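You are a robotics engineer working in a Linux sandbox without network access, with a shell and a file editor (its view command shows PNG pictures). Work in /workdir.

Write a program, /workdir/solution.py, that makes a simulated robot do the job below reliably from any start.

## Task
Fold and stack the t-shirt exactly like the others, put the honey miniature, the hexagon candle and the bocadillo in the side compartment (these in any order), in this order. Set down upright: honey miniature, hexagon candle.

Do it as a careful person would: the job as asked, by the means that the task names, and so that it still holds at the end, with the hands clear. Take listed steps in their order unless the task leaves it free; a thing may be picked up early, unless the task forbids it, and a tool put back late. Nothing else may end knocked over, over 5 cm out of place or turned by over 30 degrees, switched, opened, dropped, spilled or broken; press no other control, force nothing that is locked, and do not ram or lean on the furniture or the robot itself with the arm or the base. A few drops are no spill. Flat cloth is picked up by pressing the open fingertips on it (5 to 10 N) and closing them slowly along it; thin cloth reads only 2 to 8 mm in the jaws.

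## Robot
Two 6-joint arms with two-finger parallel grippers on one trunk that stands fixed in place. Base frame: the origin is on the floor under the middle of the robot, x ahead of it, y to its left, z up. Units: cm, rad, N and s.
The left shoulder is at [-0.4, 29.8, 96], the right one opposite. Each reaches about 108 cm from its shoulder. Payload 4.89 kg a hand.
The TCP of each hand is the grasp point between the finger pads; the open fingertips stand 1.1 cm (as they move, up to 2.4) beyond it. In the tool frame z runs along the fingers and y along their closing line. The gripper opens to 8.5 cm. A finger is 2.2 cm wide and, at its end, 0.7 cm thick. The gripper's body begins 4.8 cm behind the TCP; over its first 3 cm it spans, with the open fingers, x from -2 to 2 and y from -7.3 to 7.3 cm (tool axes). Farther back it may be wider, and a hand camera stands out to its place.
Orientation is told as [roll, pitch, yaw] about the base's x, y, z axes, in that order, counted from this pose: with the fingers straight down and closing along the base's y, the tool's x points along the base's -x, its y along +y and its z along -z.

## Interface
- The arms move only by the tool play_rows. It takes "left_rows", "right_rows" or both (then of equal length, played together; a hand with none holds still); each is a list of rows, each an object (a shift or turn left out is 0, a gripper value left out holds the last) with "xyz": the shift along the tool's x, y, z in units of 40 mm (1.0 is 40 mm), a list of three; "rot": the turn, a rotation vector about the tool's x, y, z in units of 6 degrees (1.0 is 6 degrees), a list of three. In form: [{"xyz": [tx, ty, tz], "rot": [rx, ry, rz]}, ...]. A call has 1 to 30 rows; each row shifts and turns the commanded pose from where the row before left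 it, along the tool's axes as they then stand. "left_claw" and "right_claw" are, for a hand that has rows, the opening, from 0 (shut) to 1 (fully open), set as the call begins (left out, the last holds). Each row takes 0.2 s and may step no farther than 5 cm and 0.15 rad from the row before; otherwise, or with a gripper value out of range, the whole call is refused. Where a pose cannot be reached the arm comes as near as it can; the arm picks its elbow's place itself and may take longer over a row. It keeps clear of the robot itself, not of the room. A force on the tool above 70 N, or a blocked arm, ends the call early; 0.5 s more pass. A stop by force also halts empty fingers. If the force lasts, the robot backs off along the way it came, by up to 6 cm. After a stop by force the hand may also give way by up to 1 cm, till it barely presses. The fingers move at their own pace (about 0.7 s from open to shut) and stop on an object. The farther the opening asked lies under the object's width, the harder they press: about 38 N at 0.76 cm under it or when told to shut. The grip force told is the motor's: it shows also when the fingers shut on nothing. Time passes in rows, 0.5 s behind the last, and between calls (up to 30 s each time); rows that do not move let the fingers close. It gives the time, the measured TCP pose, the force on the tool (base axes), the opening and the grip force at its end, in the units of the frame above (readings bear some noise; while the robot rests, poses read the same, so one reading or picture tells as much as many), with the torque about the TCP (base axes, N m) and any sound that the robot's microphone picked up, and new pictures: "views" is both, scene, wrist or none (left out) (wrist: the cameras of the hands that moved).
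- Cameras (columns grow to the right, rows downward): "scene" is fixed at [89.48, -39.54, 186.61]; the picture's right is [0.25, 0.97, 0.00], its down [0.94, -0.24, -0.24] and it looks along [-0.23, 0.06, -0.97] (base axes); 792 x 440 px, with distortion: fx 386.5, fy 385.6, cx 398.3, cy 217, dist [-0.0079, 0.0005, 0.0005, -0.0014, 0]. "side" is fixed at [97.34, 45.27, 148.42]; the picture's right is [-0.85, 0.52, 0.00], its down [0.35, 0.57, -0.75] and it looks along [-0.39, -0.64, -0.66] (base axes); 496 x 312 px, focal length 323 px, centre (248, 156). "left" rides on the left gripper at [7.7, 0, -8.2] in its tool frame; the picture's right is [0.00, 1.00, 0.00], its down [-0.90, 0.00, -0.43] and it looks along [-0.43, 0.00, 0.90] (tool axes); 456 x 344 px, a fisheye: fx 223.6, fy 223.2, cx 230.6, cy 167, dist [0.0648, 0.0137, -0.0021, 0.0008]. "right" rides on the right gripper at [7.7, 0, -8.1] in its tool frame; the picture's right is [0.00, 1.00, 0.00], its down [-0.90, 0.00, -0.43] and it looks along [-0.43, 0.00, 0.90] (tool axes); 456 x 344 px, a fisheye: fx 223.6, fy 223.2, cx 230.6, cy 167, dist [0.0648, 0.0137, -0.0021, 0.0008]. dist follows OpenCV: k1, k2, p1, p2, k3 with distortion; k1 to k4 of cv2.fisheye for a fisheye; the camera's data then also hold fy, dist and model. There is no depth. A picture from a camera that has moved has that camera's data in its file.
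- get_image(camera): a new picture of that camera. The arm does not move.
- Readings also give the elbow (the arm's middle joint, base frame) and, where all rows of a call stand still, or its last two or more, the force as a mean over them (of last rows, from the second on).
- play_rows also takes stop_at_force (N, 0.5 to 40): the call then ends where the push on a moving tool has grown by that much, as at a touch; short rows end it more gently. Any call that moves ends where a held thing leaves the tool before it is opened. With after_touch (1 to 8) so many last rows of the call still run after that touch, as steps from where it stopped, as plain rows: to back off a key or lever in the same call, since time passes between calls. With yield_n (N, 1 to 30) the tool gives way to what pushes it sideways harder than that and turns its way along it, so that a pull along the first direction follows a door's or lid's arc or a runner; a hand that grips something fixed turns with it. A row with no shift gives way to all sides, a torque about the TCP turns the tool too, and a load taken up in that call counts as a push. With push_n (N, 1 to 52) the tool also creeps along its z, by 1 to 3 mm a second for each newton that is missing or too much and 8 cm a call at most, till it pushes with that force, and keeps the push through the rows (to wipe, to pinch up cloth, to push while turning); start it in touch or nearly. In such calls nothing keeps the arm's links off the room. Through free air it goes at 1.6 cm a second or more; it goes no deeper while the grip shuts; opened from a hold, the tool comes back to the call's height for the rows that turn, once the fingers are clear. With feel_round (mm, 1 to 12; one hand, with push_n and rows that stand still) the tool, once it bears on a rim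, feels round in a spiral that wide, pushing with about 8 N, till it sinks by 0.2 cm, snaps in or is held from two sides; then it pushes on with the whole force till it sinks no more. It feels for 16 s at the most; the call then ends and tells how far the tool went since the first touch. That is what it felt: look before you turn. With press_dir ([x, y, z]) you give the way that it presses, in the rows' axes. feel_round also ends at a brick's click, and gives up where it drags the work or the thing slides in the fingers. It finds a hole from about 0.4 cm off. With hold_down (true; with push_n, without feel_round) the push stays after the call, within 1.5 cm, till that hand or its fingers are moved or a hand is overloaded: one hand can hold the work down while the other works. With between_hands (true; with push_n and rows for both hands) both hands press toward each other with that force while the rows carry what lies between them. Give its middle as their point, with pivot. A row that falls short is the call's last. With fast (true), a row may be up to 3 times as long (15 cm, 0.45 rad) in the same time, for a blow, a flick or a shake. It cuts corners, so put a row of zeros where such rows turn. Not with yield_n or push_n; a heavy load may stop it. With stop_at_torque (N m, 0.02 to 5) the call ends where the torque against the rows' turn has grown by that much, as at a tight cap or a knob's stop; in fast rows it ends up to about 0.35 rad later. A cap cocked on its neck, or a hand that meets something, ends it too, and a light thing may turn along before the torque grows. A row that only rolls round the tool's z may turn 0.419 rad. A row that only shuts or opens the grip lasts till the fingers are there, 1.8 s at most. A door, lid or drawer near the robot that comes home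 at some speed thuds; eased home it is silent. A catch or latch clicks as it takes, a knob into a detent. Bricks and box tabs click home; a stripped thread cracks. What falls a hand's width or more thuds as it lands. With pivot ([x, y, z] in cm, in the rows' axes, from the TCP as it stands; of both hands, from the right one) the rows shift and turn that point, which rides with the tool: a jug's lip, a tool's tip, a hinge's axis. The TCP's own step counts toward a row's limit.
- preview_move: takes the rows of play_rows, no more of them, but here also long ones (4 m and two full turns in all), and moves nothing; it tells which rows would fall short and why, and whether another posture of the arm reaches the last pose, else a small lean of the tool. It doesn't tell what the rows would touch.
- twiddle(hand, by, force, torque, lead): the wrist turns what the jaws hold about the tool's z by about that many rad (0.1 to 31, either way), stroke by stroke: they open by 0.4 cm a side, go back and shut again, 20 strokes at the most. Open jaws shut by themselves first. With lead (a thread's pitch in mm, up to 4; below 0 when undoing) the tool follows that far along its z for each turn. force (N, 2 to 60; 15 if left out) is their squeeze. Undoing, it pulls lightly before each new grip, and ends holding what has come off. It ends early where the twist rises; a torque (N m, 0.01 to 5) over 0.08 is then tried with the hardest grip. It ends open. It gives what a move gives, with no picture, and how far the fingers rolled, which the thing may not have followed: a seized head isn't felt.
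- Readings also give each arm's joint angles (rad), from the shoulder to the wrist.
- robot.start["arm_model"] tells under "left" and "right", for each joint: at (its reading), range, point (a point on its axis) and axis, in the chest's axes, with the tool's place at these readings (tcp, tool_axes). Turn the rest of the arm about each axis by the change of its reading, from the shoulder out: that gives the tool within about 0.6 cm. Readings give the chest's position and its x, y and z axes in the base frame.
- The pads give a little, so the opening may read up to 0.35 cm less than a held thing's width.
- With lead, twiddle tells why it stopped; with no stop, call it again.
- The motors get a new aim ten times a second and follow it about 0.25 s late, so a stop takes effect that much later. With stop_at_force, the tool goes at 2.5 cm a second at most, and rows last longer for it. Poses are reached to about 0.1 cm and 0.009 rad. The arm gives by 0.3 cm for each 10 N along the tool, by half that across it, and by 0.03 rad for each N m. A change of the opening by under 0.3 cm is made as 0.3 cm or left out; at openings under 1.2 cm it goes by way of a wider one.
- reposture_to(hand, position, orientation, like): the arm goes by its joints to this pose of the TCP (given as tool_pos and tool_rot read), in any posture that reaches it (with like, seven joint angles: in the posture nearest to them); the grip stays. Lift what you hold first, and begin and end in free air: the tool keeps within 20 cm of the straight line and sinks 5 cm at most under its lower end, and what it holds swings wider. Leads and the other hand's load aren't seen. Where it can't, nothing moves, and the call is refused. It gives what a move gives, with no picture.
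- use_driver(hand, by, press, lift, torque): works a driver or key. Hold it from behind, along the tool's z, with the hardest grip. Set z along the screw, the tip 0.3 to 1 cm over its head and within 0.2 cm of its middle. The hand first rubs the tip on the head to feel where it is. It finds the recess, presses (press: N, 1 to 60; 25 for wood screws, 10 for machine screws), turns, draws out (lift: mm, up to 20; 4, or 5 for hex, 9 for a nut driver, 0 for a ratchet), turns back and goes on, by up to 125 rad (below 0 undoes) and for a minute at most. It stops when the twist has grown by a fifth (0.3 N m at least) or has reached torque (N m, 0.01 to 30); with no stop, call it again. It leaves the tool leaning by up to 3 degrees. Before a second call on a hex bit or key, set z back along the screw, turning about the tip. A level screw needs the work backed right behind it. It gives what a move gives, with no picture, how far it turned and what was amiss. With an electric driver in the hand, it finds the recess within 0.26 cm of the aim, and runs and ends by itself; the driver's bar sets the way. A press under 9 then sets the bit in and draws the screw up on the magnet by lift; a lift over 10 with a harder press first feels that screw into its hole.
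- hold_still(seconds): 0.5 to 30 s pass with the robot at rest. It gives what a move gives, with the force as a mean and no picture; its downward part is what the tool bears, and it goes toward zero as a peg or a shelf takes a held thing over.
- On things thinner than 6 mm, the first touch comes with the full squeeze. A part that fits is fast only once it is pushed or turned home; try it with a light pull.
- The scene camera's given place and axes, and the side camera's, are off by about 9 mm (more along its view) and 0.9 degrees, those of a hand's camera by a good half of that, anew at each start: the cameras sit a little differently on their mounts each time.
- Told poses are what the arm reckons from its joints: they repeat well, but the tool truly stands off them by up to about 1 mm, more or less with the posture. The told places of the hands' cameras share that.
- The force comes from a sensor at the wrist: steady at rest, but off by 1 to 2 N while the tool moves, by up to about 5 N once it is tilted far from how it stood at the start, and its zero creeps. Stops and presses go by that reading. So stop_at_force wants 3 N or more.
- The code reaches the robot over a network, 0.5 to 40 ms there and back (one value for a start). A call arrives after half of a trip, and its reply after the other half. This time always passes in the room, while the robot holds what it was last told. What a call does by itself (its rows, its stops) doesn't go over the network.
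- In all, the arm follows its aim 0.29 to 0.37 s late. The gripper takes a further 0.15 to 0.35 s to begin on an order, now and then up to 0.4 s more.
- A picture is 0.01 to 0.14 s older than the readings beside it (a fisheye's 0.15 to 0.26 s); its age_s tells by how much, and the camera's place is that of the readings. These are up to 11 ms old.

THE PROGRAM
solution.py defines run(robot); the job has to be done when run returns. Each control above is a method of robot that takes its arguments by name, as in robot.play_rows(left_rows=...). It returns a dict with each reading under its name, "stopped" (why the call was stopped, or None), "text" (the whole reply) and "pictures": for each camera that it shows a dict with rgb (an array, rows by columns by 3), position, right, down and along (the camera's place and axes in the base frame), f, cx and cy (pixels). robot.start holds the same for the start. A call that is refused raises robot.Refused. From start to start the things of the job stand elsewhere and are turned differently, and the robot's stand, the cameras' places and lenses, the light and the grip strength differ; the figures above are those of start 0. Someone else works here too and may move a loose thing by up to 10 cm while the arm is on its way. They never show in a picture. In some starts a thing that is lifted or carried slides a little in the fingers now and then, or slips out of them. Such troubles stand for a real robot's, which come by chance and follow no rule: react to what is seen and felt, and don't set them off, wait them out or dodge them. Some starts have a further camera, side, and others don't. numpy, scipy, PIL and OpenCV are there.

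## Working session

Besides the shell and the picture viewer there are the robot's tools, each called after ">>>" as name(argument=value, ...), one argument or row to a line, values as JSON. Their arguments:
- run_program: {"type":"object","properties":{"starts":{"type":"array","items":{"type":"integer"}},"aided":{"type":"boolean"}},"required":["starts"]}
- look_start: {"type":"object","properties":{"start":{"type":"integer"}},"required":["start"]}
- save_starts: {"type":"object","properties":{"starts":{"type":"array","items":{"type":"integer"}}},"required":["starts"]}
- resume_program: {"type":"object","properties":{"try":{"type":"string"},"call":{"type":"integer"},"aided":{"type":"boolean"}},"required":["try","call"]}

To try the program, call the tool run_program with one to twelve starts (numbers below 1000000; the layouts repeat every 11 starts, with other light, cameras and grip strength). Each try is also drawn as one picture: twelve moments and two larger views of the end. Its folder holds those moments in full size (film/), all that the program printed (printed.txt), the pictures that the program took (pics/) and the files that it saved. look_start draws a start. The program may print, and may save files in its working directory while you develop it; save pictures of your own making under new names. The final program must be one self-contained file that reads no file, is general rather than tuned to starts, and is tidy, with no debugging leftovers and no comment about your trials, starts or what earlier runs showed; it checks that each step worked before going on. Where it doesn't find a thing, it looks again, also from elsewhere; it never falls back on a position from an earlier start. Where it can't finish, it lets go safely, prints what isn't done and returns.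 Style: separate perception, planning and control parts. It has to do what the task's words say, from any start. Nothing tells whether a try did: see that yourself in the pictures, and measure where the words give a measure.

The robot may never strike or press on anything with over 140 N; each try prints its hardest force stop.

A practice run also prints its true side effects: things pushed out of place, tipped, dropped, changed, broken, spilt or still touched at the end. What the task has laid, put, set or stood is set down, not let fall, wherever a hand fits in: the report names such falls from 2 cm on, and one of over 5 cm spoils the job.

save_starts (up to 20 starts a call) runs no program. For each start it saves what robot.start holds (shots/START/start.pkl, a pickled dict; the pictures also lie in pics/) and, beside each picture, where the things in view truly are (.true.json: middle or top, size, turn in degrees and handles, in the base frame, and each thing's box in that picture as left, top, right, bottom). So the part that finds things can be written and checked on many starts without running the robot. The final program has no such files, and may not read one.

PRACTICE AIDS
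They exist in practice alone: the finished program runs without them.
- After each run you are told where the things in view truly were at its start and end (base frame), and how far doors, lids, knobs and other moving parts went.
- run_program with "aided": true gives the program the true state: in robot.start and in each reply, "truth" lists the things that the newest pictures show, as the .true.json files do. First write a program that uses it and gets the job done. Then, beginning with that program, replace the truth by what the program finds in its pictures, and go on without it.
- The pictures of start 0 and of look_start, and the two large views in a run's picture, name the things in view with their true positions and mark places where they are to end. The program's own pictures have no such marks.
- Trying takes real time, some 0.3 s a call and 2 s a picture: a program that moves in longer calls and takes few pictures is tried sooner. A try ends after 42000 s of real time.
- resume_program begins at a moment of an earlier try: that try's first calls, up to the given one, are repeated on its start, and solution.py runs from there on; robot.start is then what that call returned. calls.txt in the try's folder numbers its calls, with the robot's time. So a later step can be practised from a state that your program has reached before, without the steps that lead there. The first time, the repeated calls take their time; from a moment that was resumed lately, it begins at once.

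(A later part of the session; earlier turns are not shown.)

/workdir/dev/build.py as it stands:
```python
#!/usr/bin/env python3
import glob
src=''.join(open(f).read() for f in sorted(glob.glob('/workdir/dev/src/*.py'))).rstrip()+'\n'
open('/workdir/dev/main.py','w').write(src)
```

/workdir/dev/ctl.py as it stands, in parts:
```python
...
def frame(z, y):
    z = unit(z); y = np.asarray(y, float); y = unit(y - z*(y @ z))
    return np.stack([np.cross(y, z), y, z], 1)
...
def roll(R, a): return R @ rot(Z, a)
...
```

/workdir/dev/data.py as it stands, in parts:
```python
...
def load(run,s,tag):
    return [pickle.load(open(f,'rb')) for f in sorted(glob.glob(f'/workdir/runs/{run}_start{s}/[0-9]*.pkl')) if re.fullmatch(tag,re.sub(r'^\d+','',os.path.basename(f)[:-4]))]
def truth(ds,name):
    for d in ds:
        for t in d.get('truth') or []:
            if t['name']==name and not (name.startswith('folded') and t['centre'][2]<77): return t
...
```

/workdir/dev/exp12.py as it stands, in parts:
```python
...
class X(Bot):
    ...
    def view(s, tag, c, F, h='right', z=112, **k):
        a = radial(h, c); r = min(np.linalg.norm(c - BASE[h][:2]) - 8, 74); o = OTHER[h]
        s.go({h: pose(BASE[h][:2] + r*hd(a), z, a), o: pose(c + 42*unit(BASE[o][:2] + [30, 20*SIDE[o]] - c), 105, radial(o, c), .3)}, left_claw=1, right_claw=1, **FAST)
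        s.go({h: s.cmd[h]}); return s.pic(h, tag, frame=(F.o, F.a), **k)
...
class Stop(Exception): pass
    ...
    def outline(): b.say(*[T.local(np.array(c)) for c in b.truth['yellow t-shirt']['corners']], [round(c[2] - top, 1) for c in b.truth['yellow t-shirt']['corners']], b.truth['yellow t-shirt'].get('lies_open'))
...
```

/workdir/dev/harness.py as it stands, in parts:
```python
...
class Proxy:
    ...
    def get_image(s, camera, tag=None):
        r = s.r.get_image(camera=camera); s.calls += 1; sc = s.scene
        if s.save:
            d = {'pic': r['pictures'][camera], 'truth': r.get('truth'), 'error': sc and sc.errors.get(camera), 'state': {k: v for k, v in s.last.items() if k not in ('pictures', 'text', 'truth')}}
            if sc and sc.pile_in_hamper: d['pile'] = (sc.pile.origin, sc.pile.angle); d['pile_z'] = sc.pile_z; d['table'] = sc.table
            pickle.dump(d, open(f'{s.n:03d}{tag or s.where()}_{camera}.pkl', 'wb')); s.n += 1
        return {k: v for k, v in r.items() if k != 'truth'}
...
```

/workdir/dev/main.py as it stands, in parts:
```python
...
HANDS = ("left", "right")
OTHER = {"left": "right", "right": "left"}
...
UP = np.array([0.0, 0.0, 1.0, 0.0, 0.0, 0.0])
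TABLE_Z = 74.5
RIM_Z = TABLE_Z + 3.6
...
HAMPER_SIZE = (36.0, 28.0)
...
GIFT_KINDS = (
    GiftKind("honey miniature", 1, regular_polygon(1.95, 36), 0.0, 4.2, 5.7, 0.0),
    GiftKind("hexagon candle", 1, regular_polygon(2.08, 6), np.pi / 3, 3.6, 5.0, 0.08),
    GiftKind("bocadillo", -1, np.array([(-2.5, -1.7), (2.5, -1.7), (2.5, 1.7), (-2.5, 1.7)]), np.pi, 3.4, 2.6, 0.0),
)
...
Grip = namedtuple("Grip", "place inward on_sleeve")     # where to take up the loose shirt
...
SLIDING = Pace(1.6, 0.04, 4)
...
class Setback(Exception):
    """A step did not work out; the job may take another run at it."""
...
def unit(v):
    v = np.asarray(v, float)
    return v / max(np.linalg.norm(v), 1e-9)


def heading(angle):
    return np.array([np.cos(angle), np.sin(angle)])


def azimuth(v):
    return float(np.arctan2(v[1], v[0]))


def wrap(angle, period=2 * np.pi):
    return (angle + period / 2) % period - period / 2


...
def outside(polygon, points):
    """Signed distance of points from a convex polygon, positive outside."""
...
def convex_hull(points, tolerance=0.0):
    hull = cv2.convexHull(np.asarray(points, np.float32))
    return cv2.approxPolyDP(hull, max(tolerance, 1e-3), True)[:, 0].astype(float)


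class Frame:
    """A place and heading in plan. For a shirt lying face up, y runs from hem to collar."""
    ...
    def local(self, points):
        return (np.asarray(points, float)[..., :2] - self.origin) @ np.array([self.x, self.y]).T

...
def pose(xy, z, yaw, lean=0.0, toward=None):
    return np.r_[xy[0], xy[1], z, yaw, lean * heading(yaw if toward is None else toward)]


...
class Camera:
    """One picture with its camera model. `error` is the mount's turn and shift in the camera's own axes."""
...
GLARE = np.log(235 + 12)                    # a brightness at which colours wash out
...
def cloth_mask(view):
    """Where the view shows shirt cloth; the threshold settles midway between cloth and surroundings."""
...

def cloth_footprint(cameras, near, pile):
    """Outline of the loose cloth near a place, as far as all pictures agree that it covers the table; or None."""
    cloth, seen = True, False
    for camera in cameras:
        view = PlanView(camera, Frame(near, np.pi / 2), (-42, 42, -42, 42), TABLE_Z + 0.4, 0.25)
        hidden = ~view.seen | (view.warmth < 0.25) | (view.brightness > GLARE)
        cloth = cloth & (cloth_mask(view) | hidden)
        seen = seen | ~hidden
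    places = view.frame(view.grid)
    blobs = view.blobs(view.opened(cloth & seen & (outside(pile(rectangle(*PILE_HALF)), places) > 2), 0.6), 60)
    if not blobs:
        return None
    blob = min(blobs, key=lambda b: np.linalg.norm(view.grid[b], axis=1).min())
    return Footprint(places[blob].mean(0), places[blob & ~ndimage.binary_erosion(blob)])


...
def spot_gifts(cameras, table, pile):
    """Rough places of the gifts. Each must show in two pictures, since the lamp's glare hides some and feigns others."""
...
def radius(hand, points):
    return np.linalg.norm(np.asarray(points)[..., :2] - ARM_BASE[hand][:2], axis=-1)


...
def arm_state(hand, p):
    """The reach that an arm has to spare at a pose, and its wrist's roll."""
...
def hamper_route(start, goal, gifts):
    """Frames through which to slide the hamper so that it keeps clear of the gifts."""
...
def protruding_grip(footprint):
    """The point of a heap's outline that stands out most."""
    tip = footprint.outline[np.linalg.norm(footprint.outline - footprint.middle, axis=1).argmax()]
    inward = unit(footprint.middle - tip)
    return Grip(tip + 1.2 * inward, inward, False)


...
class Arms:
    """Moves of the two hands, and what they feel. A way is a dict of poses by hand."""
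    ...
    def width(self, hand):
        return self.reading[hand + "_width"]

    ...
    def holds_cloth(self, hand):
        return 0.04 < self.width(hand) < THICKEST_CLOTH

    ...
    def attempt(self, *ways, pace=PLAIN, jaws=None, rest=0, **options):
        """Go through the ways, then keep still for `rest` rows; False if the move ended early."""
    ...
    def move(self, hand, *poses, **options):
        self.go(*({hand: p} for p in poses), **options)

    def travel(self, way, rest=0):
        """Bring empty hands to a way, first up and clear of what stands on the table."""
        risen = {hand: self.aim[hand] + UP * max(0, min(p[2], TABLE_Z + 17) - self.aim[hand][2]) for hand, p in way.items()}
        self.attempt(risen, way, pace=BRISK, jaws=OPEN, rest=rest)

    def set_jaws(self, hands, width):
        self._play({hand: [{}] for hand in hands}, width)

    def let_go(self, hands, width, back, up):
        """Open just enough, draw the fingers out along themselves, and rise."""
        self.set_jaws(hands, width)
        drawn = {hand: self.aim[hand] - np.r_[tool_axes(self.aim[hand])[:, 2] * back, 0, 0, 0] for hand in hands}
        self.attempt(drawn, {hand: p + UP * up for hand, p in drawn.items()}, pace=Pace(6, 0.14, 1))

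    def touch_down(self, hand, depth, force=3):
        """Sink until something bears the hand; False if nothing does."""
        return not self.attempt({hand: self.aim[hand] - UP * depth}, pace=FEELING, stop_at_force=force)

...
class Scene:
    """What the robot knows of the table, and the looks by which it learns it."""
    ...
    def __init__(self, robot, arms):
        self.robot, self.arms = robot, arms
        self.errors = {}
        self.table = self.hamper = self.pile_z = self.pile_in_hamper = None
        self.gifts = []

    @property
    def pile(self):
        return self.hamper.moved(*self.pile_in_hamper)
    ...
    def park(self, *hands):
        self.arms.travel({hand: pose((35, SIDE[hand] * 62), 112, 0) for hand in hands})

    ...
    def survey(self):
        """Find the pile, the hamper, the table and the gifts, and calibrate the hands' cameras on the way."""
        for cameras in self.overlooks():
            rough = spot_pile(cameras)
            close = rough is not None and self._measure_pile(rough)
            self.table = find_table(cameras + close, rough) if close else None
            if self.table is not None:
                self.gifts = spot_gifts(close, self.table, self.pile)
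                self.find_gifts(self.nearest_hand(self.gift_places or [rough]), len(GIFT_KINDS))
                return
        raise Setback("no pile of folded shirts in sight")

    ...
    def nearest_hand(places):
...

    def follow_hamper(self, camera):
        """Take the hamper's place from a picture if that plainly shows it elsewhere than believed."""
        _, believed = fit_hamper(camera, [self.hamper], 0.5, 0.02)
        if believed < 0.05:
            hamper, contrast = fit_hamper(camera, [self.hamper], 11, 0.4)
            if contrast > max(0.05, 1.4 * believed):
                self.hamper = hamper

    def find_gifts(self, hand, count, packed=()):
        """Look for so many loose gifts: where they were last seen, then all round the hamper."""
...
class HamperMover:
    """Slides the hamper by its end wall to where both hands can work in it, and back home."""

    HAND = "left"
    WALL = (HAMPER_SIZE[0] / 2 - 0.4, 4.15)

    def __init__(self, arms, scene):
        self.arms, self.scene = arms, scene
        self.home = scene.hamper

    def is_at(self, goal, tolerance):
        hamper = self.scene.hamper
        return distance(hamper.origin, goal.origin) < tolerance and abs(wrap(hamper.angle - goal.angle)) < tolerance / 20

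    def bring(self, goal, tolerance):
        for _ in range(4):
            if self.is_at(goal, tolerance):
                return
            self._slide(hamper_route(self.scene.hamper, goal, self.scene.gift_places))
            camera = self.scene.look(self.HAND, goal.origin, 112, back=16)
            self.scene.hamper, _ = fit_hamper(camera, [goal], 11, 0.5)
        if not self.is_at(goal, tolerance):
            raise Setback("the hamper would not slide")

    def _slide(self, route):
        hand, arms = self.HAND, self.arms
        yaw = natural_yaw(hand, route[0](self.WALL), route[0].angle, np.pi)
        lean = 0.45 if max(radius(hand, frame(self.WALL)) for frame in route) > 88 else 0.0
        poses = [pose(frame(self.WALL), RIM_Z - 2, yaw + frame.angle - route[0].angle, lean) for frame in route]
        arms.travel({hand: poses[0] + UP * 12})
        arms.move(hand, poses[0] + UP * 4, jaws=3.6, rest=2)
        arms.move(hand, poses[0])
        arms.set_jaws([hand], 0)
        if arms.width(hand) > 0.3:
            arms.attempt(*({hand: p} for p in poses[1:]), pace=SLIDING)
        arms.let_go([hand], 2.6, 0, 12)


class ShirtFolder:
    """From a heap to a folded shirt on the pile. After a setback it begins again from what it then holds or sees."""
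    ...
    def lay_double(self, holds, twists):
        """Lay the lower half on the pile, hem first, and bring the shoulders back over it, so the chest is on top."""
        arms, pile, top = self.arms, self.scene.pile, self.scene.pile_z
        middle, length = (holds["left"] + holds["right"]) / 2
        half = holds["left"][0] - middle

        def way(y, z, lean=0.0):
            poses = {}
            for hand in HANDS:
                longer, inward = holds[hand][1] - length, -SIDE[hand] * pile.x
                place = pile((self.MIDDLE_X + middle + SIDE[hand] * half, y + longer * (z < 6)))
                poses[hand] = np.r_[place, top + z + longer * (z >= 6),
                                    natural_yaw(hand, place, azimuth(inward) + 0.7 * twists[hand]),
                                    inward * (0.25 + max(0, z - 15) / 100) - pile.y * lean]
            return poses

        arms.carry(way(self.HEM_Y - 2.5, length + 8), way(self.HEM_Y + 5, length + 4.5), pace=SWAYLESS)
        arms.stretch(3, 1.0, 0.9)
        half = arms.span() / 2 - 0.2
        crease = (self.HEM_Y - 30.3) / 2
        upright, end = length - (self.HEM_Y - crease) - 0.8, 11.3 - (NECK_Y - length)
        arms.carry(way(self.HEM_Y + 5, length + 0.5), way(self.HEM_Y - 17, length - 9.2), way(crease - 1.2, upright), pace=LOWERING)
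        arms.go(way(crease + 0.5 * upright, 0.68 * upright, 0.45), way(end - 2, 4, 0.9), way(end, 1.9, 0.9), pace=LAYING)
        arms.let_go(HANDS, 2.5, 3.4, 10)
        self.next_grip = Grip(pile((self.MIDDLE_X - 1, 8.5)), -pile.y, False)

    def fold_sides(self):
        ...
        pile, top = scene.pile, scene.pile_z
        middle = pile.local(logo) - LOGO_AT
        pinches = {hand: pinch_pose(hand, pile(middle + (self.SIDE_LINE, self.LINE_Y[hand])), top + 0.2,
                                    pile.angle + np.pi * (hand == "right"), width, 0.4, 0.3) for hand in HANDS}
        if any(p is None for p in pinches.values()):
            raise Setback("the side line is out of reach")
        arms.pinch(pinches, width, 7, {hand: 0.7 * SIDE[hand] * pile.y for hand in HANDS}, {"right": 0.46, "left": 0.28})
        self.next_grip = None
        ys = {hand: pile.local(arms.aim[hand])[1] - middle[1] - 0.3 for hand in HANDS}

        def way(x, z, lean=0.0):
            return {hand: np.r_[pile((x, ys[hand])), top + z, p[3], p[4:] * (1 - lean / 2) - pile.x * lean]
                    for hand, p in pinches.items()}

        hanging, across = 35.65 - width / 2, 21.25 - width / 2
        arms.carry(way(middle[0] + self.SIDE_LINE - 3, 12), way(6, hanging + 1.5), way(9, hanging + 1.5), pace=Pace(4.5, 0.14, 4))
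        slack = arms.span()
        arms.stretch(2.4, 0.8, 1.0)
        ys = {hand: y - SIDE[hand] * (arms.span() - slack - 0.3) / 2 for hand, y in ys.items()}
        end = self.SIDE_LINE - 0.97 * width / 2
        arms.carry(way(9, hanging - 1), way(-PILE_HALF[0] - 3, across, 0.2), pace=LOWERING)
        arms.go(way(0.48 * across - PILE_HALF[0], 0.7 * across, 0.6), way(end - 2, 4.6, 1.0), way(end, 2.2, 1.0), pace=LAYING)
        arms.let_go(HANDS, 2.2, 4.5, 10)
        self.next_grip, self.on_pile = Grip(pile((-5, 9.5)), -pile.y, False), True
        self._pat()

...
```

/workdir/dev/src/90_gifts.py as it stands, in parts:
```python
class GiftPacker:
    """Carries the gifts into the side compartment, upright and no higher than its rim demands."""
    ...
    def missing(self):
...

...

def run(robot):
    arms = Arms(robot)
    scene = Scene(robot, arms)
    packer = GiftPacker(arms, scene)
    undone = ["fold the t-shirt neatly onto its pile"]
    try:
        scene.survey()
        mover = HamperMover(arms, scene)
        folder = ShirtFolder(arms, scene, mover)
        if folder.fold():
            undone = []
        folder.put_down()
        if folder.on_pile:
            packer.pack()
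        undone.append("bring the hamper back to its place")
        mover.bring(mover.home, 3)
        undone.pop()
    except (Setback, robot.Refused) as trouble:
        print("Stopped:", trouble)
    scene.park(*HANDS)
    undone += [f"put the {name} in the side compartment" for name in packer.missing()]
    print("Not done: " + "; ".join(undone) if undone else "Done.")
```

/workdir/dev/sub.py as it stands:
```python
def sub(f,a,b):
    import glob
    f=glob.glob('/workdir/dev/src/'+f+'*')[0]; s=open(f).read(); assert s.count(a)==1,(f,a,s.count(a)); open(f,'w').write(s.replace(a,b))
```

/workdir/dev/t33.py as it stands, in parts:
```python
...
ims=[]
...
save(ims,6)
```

View /workdir/v/a.png

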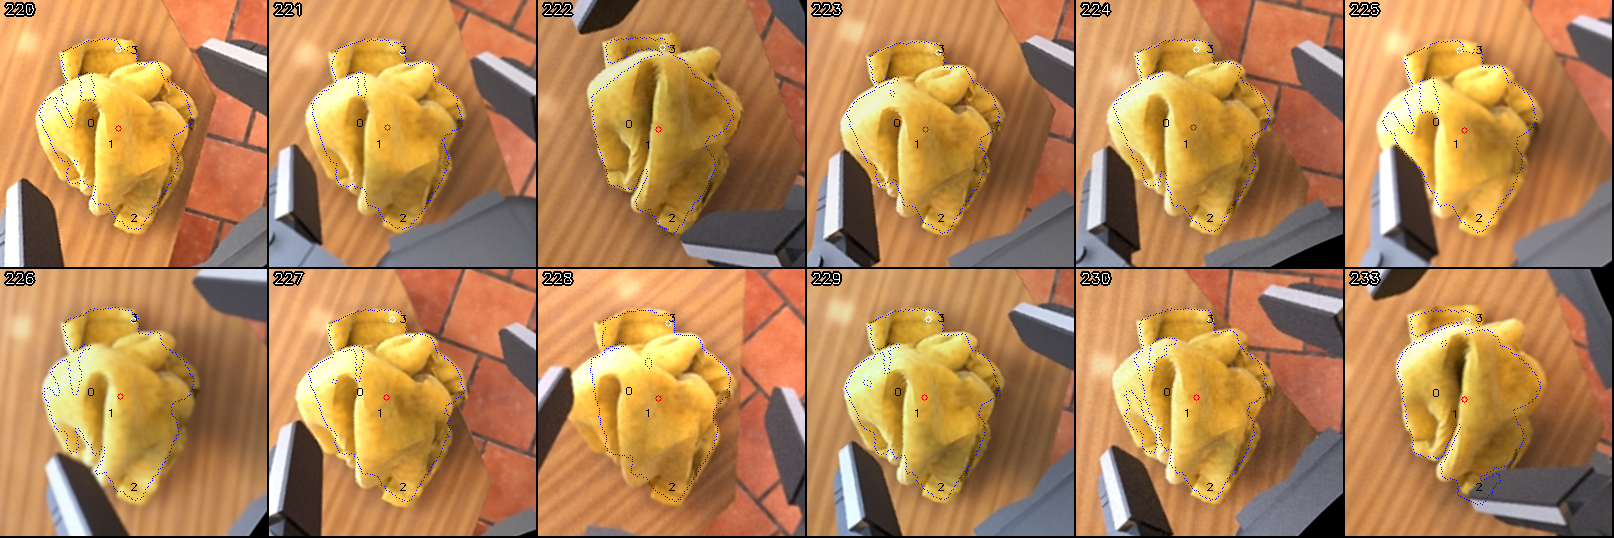

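```bash
cd /workdir/dev; python - <<'E'
from sub import sub
sub('50' if 'def cloth_footprint' in open('src/50_shirt_eyes.py').read() else '40','''hidden = ~view.seen | (view.warmth < 0.25) | (view.brightness > GLARE)
        cloth = cloth & (cloth_mask(view) | hidden)''','''hidden = ~view.seen | (view.warmth < 0.25)
        cloth = cloth & (cloth_mask(view) | hidden | (view.brightness > GLARE))''')
E
python build.py; cat > t34.py <<'E'
from main import *; from data import *
for s in list(range(220,231))+[233]:
    ds=load('014',s,'find_shirt_right')[:2]; t=truth(ds,'yellow t-shirt'); k=np.array(t['own_corners'])
    cams=[Camera(d['pic'],d['error']) for d in ds]; pile=Frame(*ds[0]['pile'])
    fp=cloth_footprint(cams,np.array(t['centre'][:2]),pile)
    F=Frame((k[2,:2]+k[3,:2])/2,azimuth(k[3]-k[2])); l=F.local(fp.outline)
    H=convex_hull(l); g=np.stack(np.meshgrid(np.arange(-20,20,.25),np.arange(-20,20,.25)),-1).reshape(-1,2); dd=-outside(H,g); ins=g[dd>0]
    o=''
    for m in (F.local(fp.middle), ins.mean(0), g[dd.argmax()], np.average(ins,0,dd[dd>0]**2)):
        r=np.linalg.norm(l-m,axis=1); o+=' | %s %.1f'%(m,r[l[:,1]<0].max()-r[l[:,1]>0].max())
    r=ins-ins.mean(0); m3=((r**2).sum(1)[:,None]*r).mean(0)
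    print(s,o,m3)
E
python t34.py
```

```text
220  | [-2.03  0.74] 1.6 | [-2.07  0.82] 1.7 | [-2.    1.25] 2.4 | [-2.1   1.06] 2.2 [ -0.07 -10.14]
221  | [-1.92  0.68] 1.1 | [-1.92  0.75] 1.3 | [-1.75  1.5 ] 2.5 | [-1.93  0.99] 1.7 [-1.38 -9.86]
222  | [-1.59  0.42] 0.6 | [-1.69  0.6 ] 1.0 | [-1.5  1. ] 1.6 | [-1.68  0.7 ] 1.2 [-4.72 -5.45]
223  | [-1.89  0.41] 1.6 | [-1.94  0.48] 1.7 | [-2.    1.25] 3.2 | [-1.98  0.72] 2.2 [ -0.59 -10.47]
224  | [-2.01  0.69] 1.6 | [-2.06  0.74] 1.7 | [-1.75  1.  ] 2.0 | [-2.09  1.01] 2.3 [ -0.6  -11.56]
225  | [-2.07  0.57] 1.8 | [-2.16  0.6 ] 1.9 | [-1.75  0.75] 1.8 | [-2.17  0.88] 2.4 [ -0.81 -11.9 ]
226  | [-1.83  0.72] 1.7 | [-1.94  0.65] 1.6 | [-2.    1.25] 2.8 | [-1.98  0.87] 2.1 [ 0.67 -9.24]
227  | [-1.95  0.54] 1.5 | [-1.98  0.62] 1.7 | [-1.75  1.  ] 2.2 | [-2.    0.85] 2.1 [ -1.36 -10.27]
228  | [-1.67  0.47] 1.2 | [-1.63  0.48] 1.2 | [-1.25  1.  ] 1.9 | [-1.62  0.65] 1.5 [-3.96 -7.72]
229  | [-2.04  0.61] 1.6 | [-2.1   0.66] 1.8 | [-2.  1.] 2.3 | [-2.13  0.89] 2.2 [  0.35 -10.01]
230  | [-2.13  0.67] 1.7 | [-2.16  0.71] 1.8 | [-2.  1.] 2.2 | [-2.21  0.98] 2.3 [  0.9  -11.04]
233  | [-1.71  0.37] 0.9 | [-1.69  0.28] 0.8 | [-1.25  0.5 ] 0.9 | [-1.67  0.38] 0.9 [-6.56 -6.31]
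```

```bash
cd /workdir/dev; cat > t34.py <<'E'
from main import *; from data import *
for s in list(range(220,231))+[233]:
    ds=load('014',s,'find_shirt_right')[:2]; t=truth(ds,'yellow t-shirt'); k=np.array(t['own_corners'])
    cams=[Camera(d['pic'],d['error']) for d in ds]; pile=Frame(*ds[0]['pile'])
    fp=cloth_footprint(cams,np.array(t['centre'][:2]),pile)
    F=Frame((k[2,:2]+k[3,:2])/2,azimuth(k[3]-k[2])); l=F.local(fp.outline)-F.local(fp.middle)
    a=np.radians(np.arange(0,360,5)); h=(l@heading(a)).max(0); o=''
    for n,kk in ((8,1),(10,1),(12,1),(14,1),(10,.7),(12,.7)):
        sc=h-kk*(np.roll(h,n)+np.roll(h,-n))/2; i=sc.argmax(); o+=' | %d %.1f'%(i*5, sc[i]-sc[np.abs(wrap(a-a[i]))>.8].max())
    print(s,o)
E
python t34.py
```

```text
220  | 285 1.7 | 280 2.3 | 280 2.4 | 275 2.1 | 280 2.1 | 280 2.2
221  | 275 1.2 | 280 2.0 | 280 1.9 | 270 1.6 | 280 1.8 | 280 1.7
222  | 280 0.7 | 280 1.3 | 280 0.9 | 270 0.6 | 280 1.1 | 280 0.9
223  | 285 1.7 | 280 2.4 | 280 2.4 | 275 2.1 | 280 2.2 | 280 2.2
224  | 280 1.7 | 280 2.5 | 280 2.6 | 275 2.1 | 280 2.3 | 280 2.3
225  | 280 1.9 | 280 2.3 | 275 2.8 | 285 2.6 | 280 2.2 | 275 2.5
226  | 280 1.4 | 280 2.3 | 280 2.2 | 275 2.1 | 280 2.1 | 280 2.0
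227  | 280 1.7 | 280 2.5 | 280 2.4 | 275 2.0 | 280 2.2 | 280 2.2
228  | 280 1.1 | 280 1.7 | 280 1.6 | 275 1.2 | 280 1.6 | 280 1.5
229  | 285 1.6 | 280 2.3 | 280 2.3 | 280 2.3 | 280 2.1 | 280 2.1
230  | 285 1.8 | 280 2.5 | 280 2.6 | 275 2.3 | 280 2.3 | 280 2.4
233  | 285 0.6 | 275 1.2 | 280 1.1 | 270 0.6 | 275 1.1 | 280 1.1
```

```bash
cd /workdir/dev; python - <<'E'
from sub import sub
sub('60','''    """The point of a heap's outline that stands out most."""
    tip = footprint.outline[np.linalg.norm(footprint.outline - footprint.middle, axis=1).argmax()]
    inward = unit(footprint.middle - tip)
    return Grip(tip + 1.2 * inward, inward, False)
''','''    """The point of a heap's outline that stands out most from the outline to either side."""
    offsets, angles = footprint.outline - footprint.middle, np.radians(np.arange(0, 360, 5))
    ahead, left, right = ((offsets @ heading(angles + turn)).max(0) for turn in (0, 0.87, -0.87))
    outward = heading(angles[(2 * ahead - left - right).argmax()])
    return Grip(footprint.outline[(offsets @ outward).argmax()] - 1.2 * outward, -outward, False)
''')
sub('60','((0.5, -1.1)), -outward, True)','((-0.4, -1.2)), -outward, True)')
# pile height
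sub('10','''LOGO_AT = np''','''LOGO_DEPTH = 0.5                            # a folded shirt's top sags this far below its edges
LOGO_AT = np''')
sub('80','np.r_[rough, TABLE_Z + 4.65], (5, 5, 0.25)','np.r_[rough, TABLE_Z + 4.2], (5, 5, 0.25)')
sub('80','self.pile_z = logo[2] + 0.05','self.pile_z = logo[2] + LOGO_DEPTH')
# closing in turn
sub('70','''            self.set_jaws(way, 0)
            way = {hand''','''            for hand in way:
                self.set_jaws([hand], 0)
            way = {hand''')
sub('70','''"""Press open fingertips on cloth and shut them. A hand that gets less than wanted tries again farther in."""''',
'''"""Press open fingertips on cloth and shut them, one hand after the other so that neither drags what lies beneath.

        A hand that gets less than wanted tries again farther in.
        """''')
E
python build.py; python t33.py; grep -n "pile_z" src/*.py | cut -c1-170
```

```text
220 [-2.03  0.74] far2 12.6 far3 11.0 [-2.21  0.14]
221 [-1.92  0.68] far2 12.4 far3 11.2 [-1.26 -0.15]
222 [-1.59  0.42] far2 12.7 far3 12.1 [-1.99  0.2 ]
223 [-1.89  0.41] far2 12.7 far3 11.1 [-1.23 -0.38]
224 [-2.01  0.69] far2 12.7 far3 11.1 [-2.5   0.01]
225 [-2.07  0.57] far2 12.6 far3 10.9 [-2.35 -0.08]
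226 [-1.83  0.72] far2 12.6 far3 11.0 [-0.94 -0.2 ]
227 [-1.95  0.54] far2 12.7 far3 11.2 [-0.91 -0.31]
228 [-1.67  0.47] far2 12.6 far3 11.4 [-1.48 -0.31]
229 [-2.04  0.61] far2 12.6 far3 10.9 [-2.36 -0.07]
230 [-2.13  0.67] far2 12.7 far3 11.0 [-0.8  -0.21]
233 [-1.71  0.37] far2 12.8 far3 11.9 [-2.29 -0.2 ]
src/80_scene.py:16:        self.table = self.hamper = self.pile_z = self.pile_in_hamper = None
src/80_scene.py:77:        self.pile_z = logo[2] + LOGO_DEPTH
src/85_shirt.py:182:        arms, pile, top = self.arms, self.scene.pile, self.scene.pile_z
src/85_shirt.py:212:            logo = logo_point(camera, scene.pile((self.MIDDLE_X, 0)), scene.pile_z + 1.0)
src/85_shirt.py:217:        pile, top = scene.pile, scene.pile_z
src/85_shirt.py:247:            pats = {hand: pinch_pose(hand, pile((x, y)), self.scene.pile_z + 1.1, pile.angle + np.pi * (hand == "right"), 0, 0.4, 0.3)
src/85_shirt.py:258:        overhang, offset = judge_fold(scene.look("right", scene.pile.origin, 112, back=14), scene.pile, scene.pile_z)
```

```bash
cd /workdir/dev; python - <<'E'
from sub import sub
sub('60','((-0.4, -1.2)), -outward, True)','((0.4, -1.1)), -outward, True)')
sub('80','self.table = self.hamper = self.pile_z = self.pile_in_hamper = None','self.table = self.hamper = self.hamper_home = self.pile_z = self.pile_in_hamper = None')
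sub('80','''                self.gifts = spot_gifts(close, self.table, self.pile)
                self.find_gifts(self.nearest_hand(self.gift_places or [rough]), len(GIFT_KINDS))
                return
''','''                self.hamper_home = self.hamper
                self.gifts = spot_gifts(close, self.table, self.pile)
                self.find_gifts(self.nearest_hand(self.gift_places or [rough]), len(GIFT_KINDS))
                self.board = self.gift_places
                return True
''')
sub('80','''        self.gifts = []

''','''        self.gifts = []
        self.board = []             # places on the board that the gifts stand on

''')
sub('80','''    def follow_hamper(self, camera):
        """Take the hamper's place from a picture if that plainly shows it elsewhere than believed."""''','''    def follow_hamper(self, camera, own_doing=False):
        """Take the hamper's place from a picture that plainly shows it elsewhere. Where someone else put it, it belongs."""''')
sub('80','''                self.hamper = hamper
''','''                if self.hamper is self.hamper_home and not own_doing:
                    self.hamper_home = hamper
                self.hamper = hamper
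''')
sub('80','''    WALL = (HAMPER_SIZE[0] / 2 - 0.4, 4.15)

    def __init__(self, arms, scene):
        self.arms, self.scene = arms, scene
        self.home = scene.hamper
''','''    WALL = (HAMPER_SIZE[0] / 2 - 0.4, 3.5)      # between two of the gifts' places

    def __init__(self, arms, scene):
        self.arms, self.scene = arms, scene
''')
sub('80','''            if self.is_at(goal, tolerance):
                return
            self._slide(hamper_route(self.scene.hamper, goal, self.scene.gift_places))
''','''            if self.is_at(goal, tolerance):
                return
            self._slide(hamper_route(self.scene.hamper, goal, self.scene.board + self.scene.gift_places))
''')
sub('80','''            raise Setback("the hamper would not slide")
''','''            raise Setback("the hamper would not slide")

    def bring_home(self):
        self.bring(self.scene.hamper_home, 3.5)
        return True
''')
sub('80','''        lean = 0.45 if max(radius(hand, frame(self.WALL)) for frame in route) > 88 else 0.0
        poses = [pose(frame(self.WALL), RIM_Z - 2, yaw + frame.angle - route[0].angle, lean) for frame in route]
        arms.travel({hand: poses[0] + UP * 12})
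        arms.move(hand, poses[0] + UP * 4, jaws=3.6, rest=2)
        arms.move(hand, poses[0])
        arms.set_jaws([hand], 0)
        if arms.width(hand) > 0.3:
            arms.attempt(*({hand: p} for p in poses[1:]), pace=SLIDING)
        arms.let_go([hand], 2.6, 0, 12)
''','''        for lean in np.arange(0, 0.61, 0.05):
            poses = [pose(frame(self.WALL), RIM_Z - 1.8, yaw + frame.angle - route[0].angle, lean) for frame in route]
            if all(arm_state(hand, p)[0] > 1.5 for p in poses):
                break
        if not arms.holds_cloth(OTHER[hand]):
            self.scene.park(OTHER[hand])
        arms.travel({hand: poses[0] + UP * 14})
        arms.move(hand, poses[0] + UP * 9, jaws=2.8, rest=3)
        arms.move(hand, poses[0] + UP * 3)
        if not arms.touch_down(hand, 3, 6):
            arms.set_jaws([hand], 0)
            if arms.width(hand) > 0.3:
                arms.attempt(*({hand: p} for p in poses[1:]), pace=SLIDING)
        arms.let_go([hand], 2.4, 0, 12)
''')
sub('85','way(end, 1.9, 0.9)','way(end, 1.6, 0.9)')
sub('85','way(end, 2.2, 1.0)','way(end, 2.0, 1.0)')
sub('85','scene.pile_z + 1.0)','scene.pile_z + 0.6)')
sub('85','self.scene.pile_z + 1.1,','self.scene.pile_z + 0.7,')
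sub('85','- middle[1] - 0.3 for hand','- middle[1] + 0.7 for hand')
sub('85','end = self.SIDE_LINE - 0.97 * width / 2','end = self.SIDE_LINE - 0.97 * width / 2 - 0.3')
s=open('src/90_gifts.py').read(); s=s[:s.index('def run(robot)')]
s+='''def run(robot):
    def worked(step):
        try:
            return step()
        except (Setback, robot.Refused) as trouble:
            print("Stopped:", trouble)
            return False

    arms = Arms(robot)
    scene = Scene(robot, arms)
    mover, packer = HamperMover(arms, scene), GiftPacker(arms, scene)
    folded, at_home = False, True
    if worked(scene.survey):
        folder = ShirtFolder(arms, scene, mover)
        folded = worked(folder.fold)
        worked(folder.put_down)
        if folder.on_pile:
            worked(packer.pack)
        at_home = worked(mover.bring_home)
    worked(lambda: scene.park(*HANDS))
    undone = ["fold the t-shirt neatly onto its pile"] * (not folded) + ["bring the hamper back to its place"] * (not at_home)
    undone += [f"put the {name} in the side compartment" for name in packer.missing()]
    print("Not done: " + "; ".join(undone) if undone else "Done.")
'''
open('src/90_gifts.py','w').write(s)
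E
python build.py; cat dry.py | head -70
```

```text
"""kinematic dry run of main.py with stubbed perception"""
import sys, os, pickle, numpy as np, importlib, harness, fake, tweak
from data import S13
W=pickle.load(open('world13.pkl','rb')); os.makedirs('/tmp/dry',exist_ok=True); os.chdir('/tmp/dry')
import main as M
for s in [int(a) for a in sys.argv[2:]] or S13[:11]:
    importlib.reload(M); mode=sys.argv[1]; w=W[s]; T=M.Frame(*w['pile']); r=fake.Fake(s%11); open('log.txt','w').close(); G=[g for g in w['gifts']]
    from data import load, truth
    t=truth(load('013',s,'heap.*'),'yellow t-shirt'); k=np.array(t['own_corners']); old=r.play_rows; st={'n':0,'gifts':[M.Spot(1,G[0]),M.Spot(1,G[1]),M.Spot(-1,G[2])],'face':mode=='down'}
    def play(**kw):
        out=old(**kw)
        for h in M.HANDS:
            c=kw.get(h+'_claw')
            if c==0: r.st[h+'_width']=.5
            if c is not None: r.st[h+'_grip_force']=20
        return r.reply()
    r.play_rows=play; r.get_image=lambda camera: dict(pictures=r.start['pictures'])
    M.spot_pile=lambda c:T.origin; M.calibrate=lambda p,n,s:(np.zeros(6),n); M.fit_pile=lambda c,l:(T,.3); M.fit_hamper=lambda c,g,*a:(g[0],.08); M.find_table=lambda c,i:w['table']
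    M.spot_gifts=lambda *a:list(st['gifts']); M.spot_loose_cloth=lambda *a:np.array(t['centre'][:2]); M.cloth_footprint=lambda *a:M.Footprint(np.array(t['centre'][:2]),k[2:,:2])
    M.sleeve_grip=lambda f:M.Grip(k[3,:2],-M.heading(M.azimuth(f.middle-k[2,:2])-.4),True)
    M.hanging_cloth=lambda c,top:top[:3]+np.array([(2,0,-51),(2,1,-50),(2,5,-49.)]); 
    def collar(c,site,pile):
        st['n']+=1; return site,.2,not(st['face'] and st['n']<3)
    M.fit_collar=collar; M.logo_point=lambda c,n,z:np.r_[n,z]; M.judge_fold=lambda *a:(1.,1.); M.fit_gift=lambda c,sg,n,f:M.Gift(M.GIFT_KINDS[0 if sg>0 else 2],n,.3,.8)
    p=harness.Proxy(r,M); p.save=False; harness.instrument(M,p); M.run(p); print('layout',s%11,'clock',round(r.st['clock']),'calls',p.calls); os.system(f'cp log.txt log{s%11}.txt')
```

```bash
cd /workdir/dev; cat > tweak.py <<'E'
import inspect
SNAPS = ('take_up', '_slide', 'stretch', 'lay_double', '_change_heights')
def limit(M, p, latest):
    f = M.ShirtFolder.take_up
    def take_up(self):
        if p.last['clock'] > latest: raise M.Setback('dev limit')
        return f(self)
    M.ShirtFolder.take_up = take_up
def after_stretch(M, caller, action):
    st = M.Arms.stretch
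    def stretch(self, *a):
        st(self, *a)
        if any(f.function == caller for f in inspect.stack()[:4]): action(self)
    M.Arms.stretch = stretch
def once(f):
    done = []
    def g(*a):
        if not done: done.append(1); f(*a)
    return g
def apply(M, start, p):
    M.ShirtFolder.ROUNDS = 2; limit(M, p, 200 if start >= 336 else 105)
    after_stretch(M, 'fold_sides', lambda arms: [p.get_image(h, 'hang') for h in M.HANDS])
    sg = M.sleeve_grip
    if start == 336: M.sleeve_grip = lambda f: sg(f)._replace(on_sleeve=False)
    if start == 337: M.sleeve_grip = lambda f: M.protruding_grip(f)._replace(on_sleeve=True)
    if start == 338:
        neat = M.ShirtFolder.is_neat; n = []
        def is_neat(self): n.append(1); return neat(self) and len(n) > 1
        M.ShirtFolder.is_neat = is_neat
    if start == 339: after_stretch(M, 'lay_double', once(lambda arms: arms.set_jaws(['left'], 2.5)))
    if start == 340: after_stretch(M, 'fold_sides', once(lambda arms: arms.set_jaws(['right'], 2.5)))
    if start == 343: M.sleeve_grip = lambda f: M.Grip(f.middle, sg(f).inward, False)
E
python dry.py up 2>&1 | tail -12; grep -h '!!\|SETBACK' /tmp/dry/log[0-9]*.txt | cut -c1-200 | sort | uniq | head; python dry.py down 2>&1 | tail -12;  grep '!!\|SETBACK' /tmp/dry/log[0-9]*.txt | grep -v "face down" | cut -c1-200 | head
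```

```text
Done.
layout 5 clock 203 calls 174
Done.
layout 6 clock 203 calls 174
Done.
layout 7 clock 205 calls 174
Done.
layout 8 clock 204 calls 174
Done.
layout 9 clock 203 calls 174
Done.
layout 10 clock 205 calls 174
Setback with the shirt: it lies face down
Done.
layout 7 clock 262 calls 222
Setback with the shirt: it lies face down
Done.
layout 8 clock 262 calls 222
Setback with the shirt: it lies face down
Done.
layout 9 clock 260 calls 222
Setback with the shirt: it lies face down
Done.
layout 10 clock 261 calls 222
```

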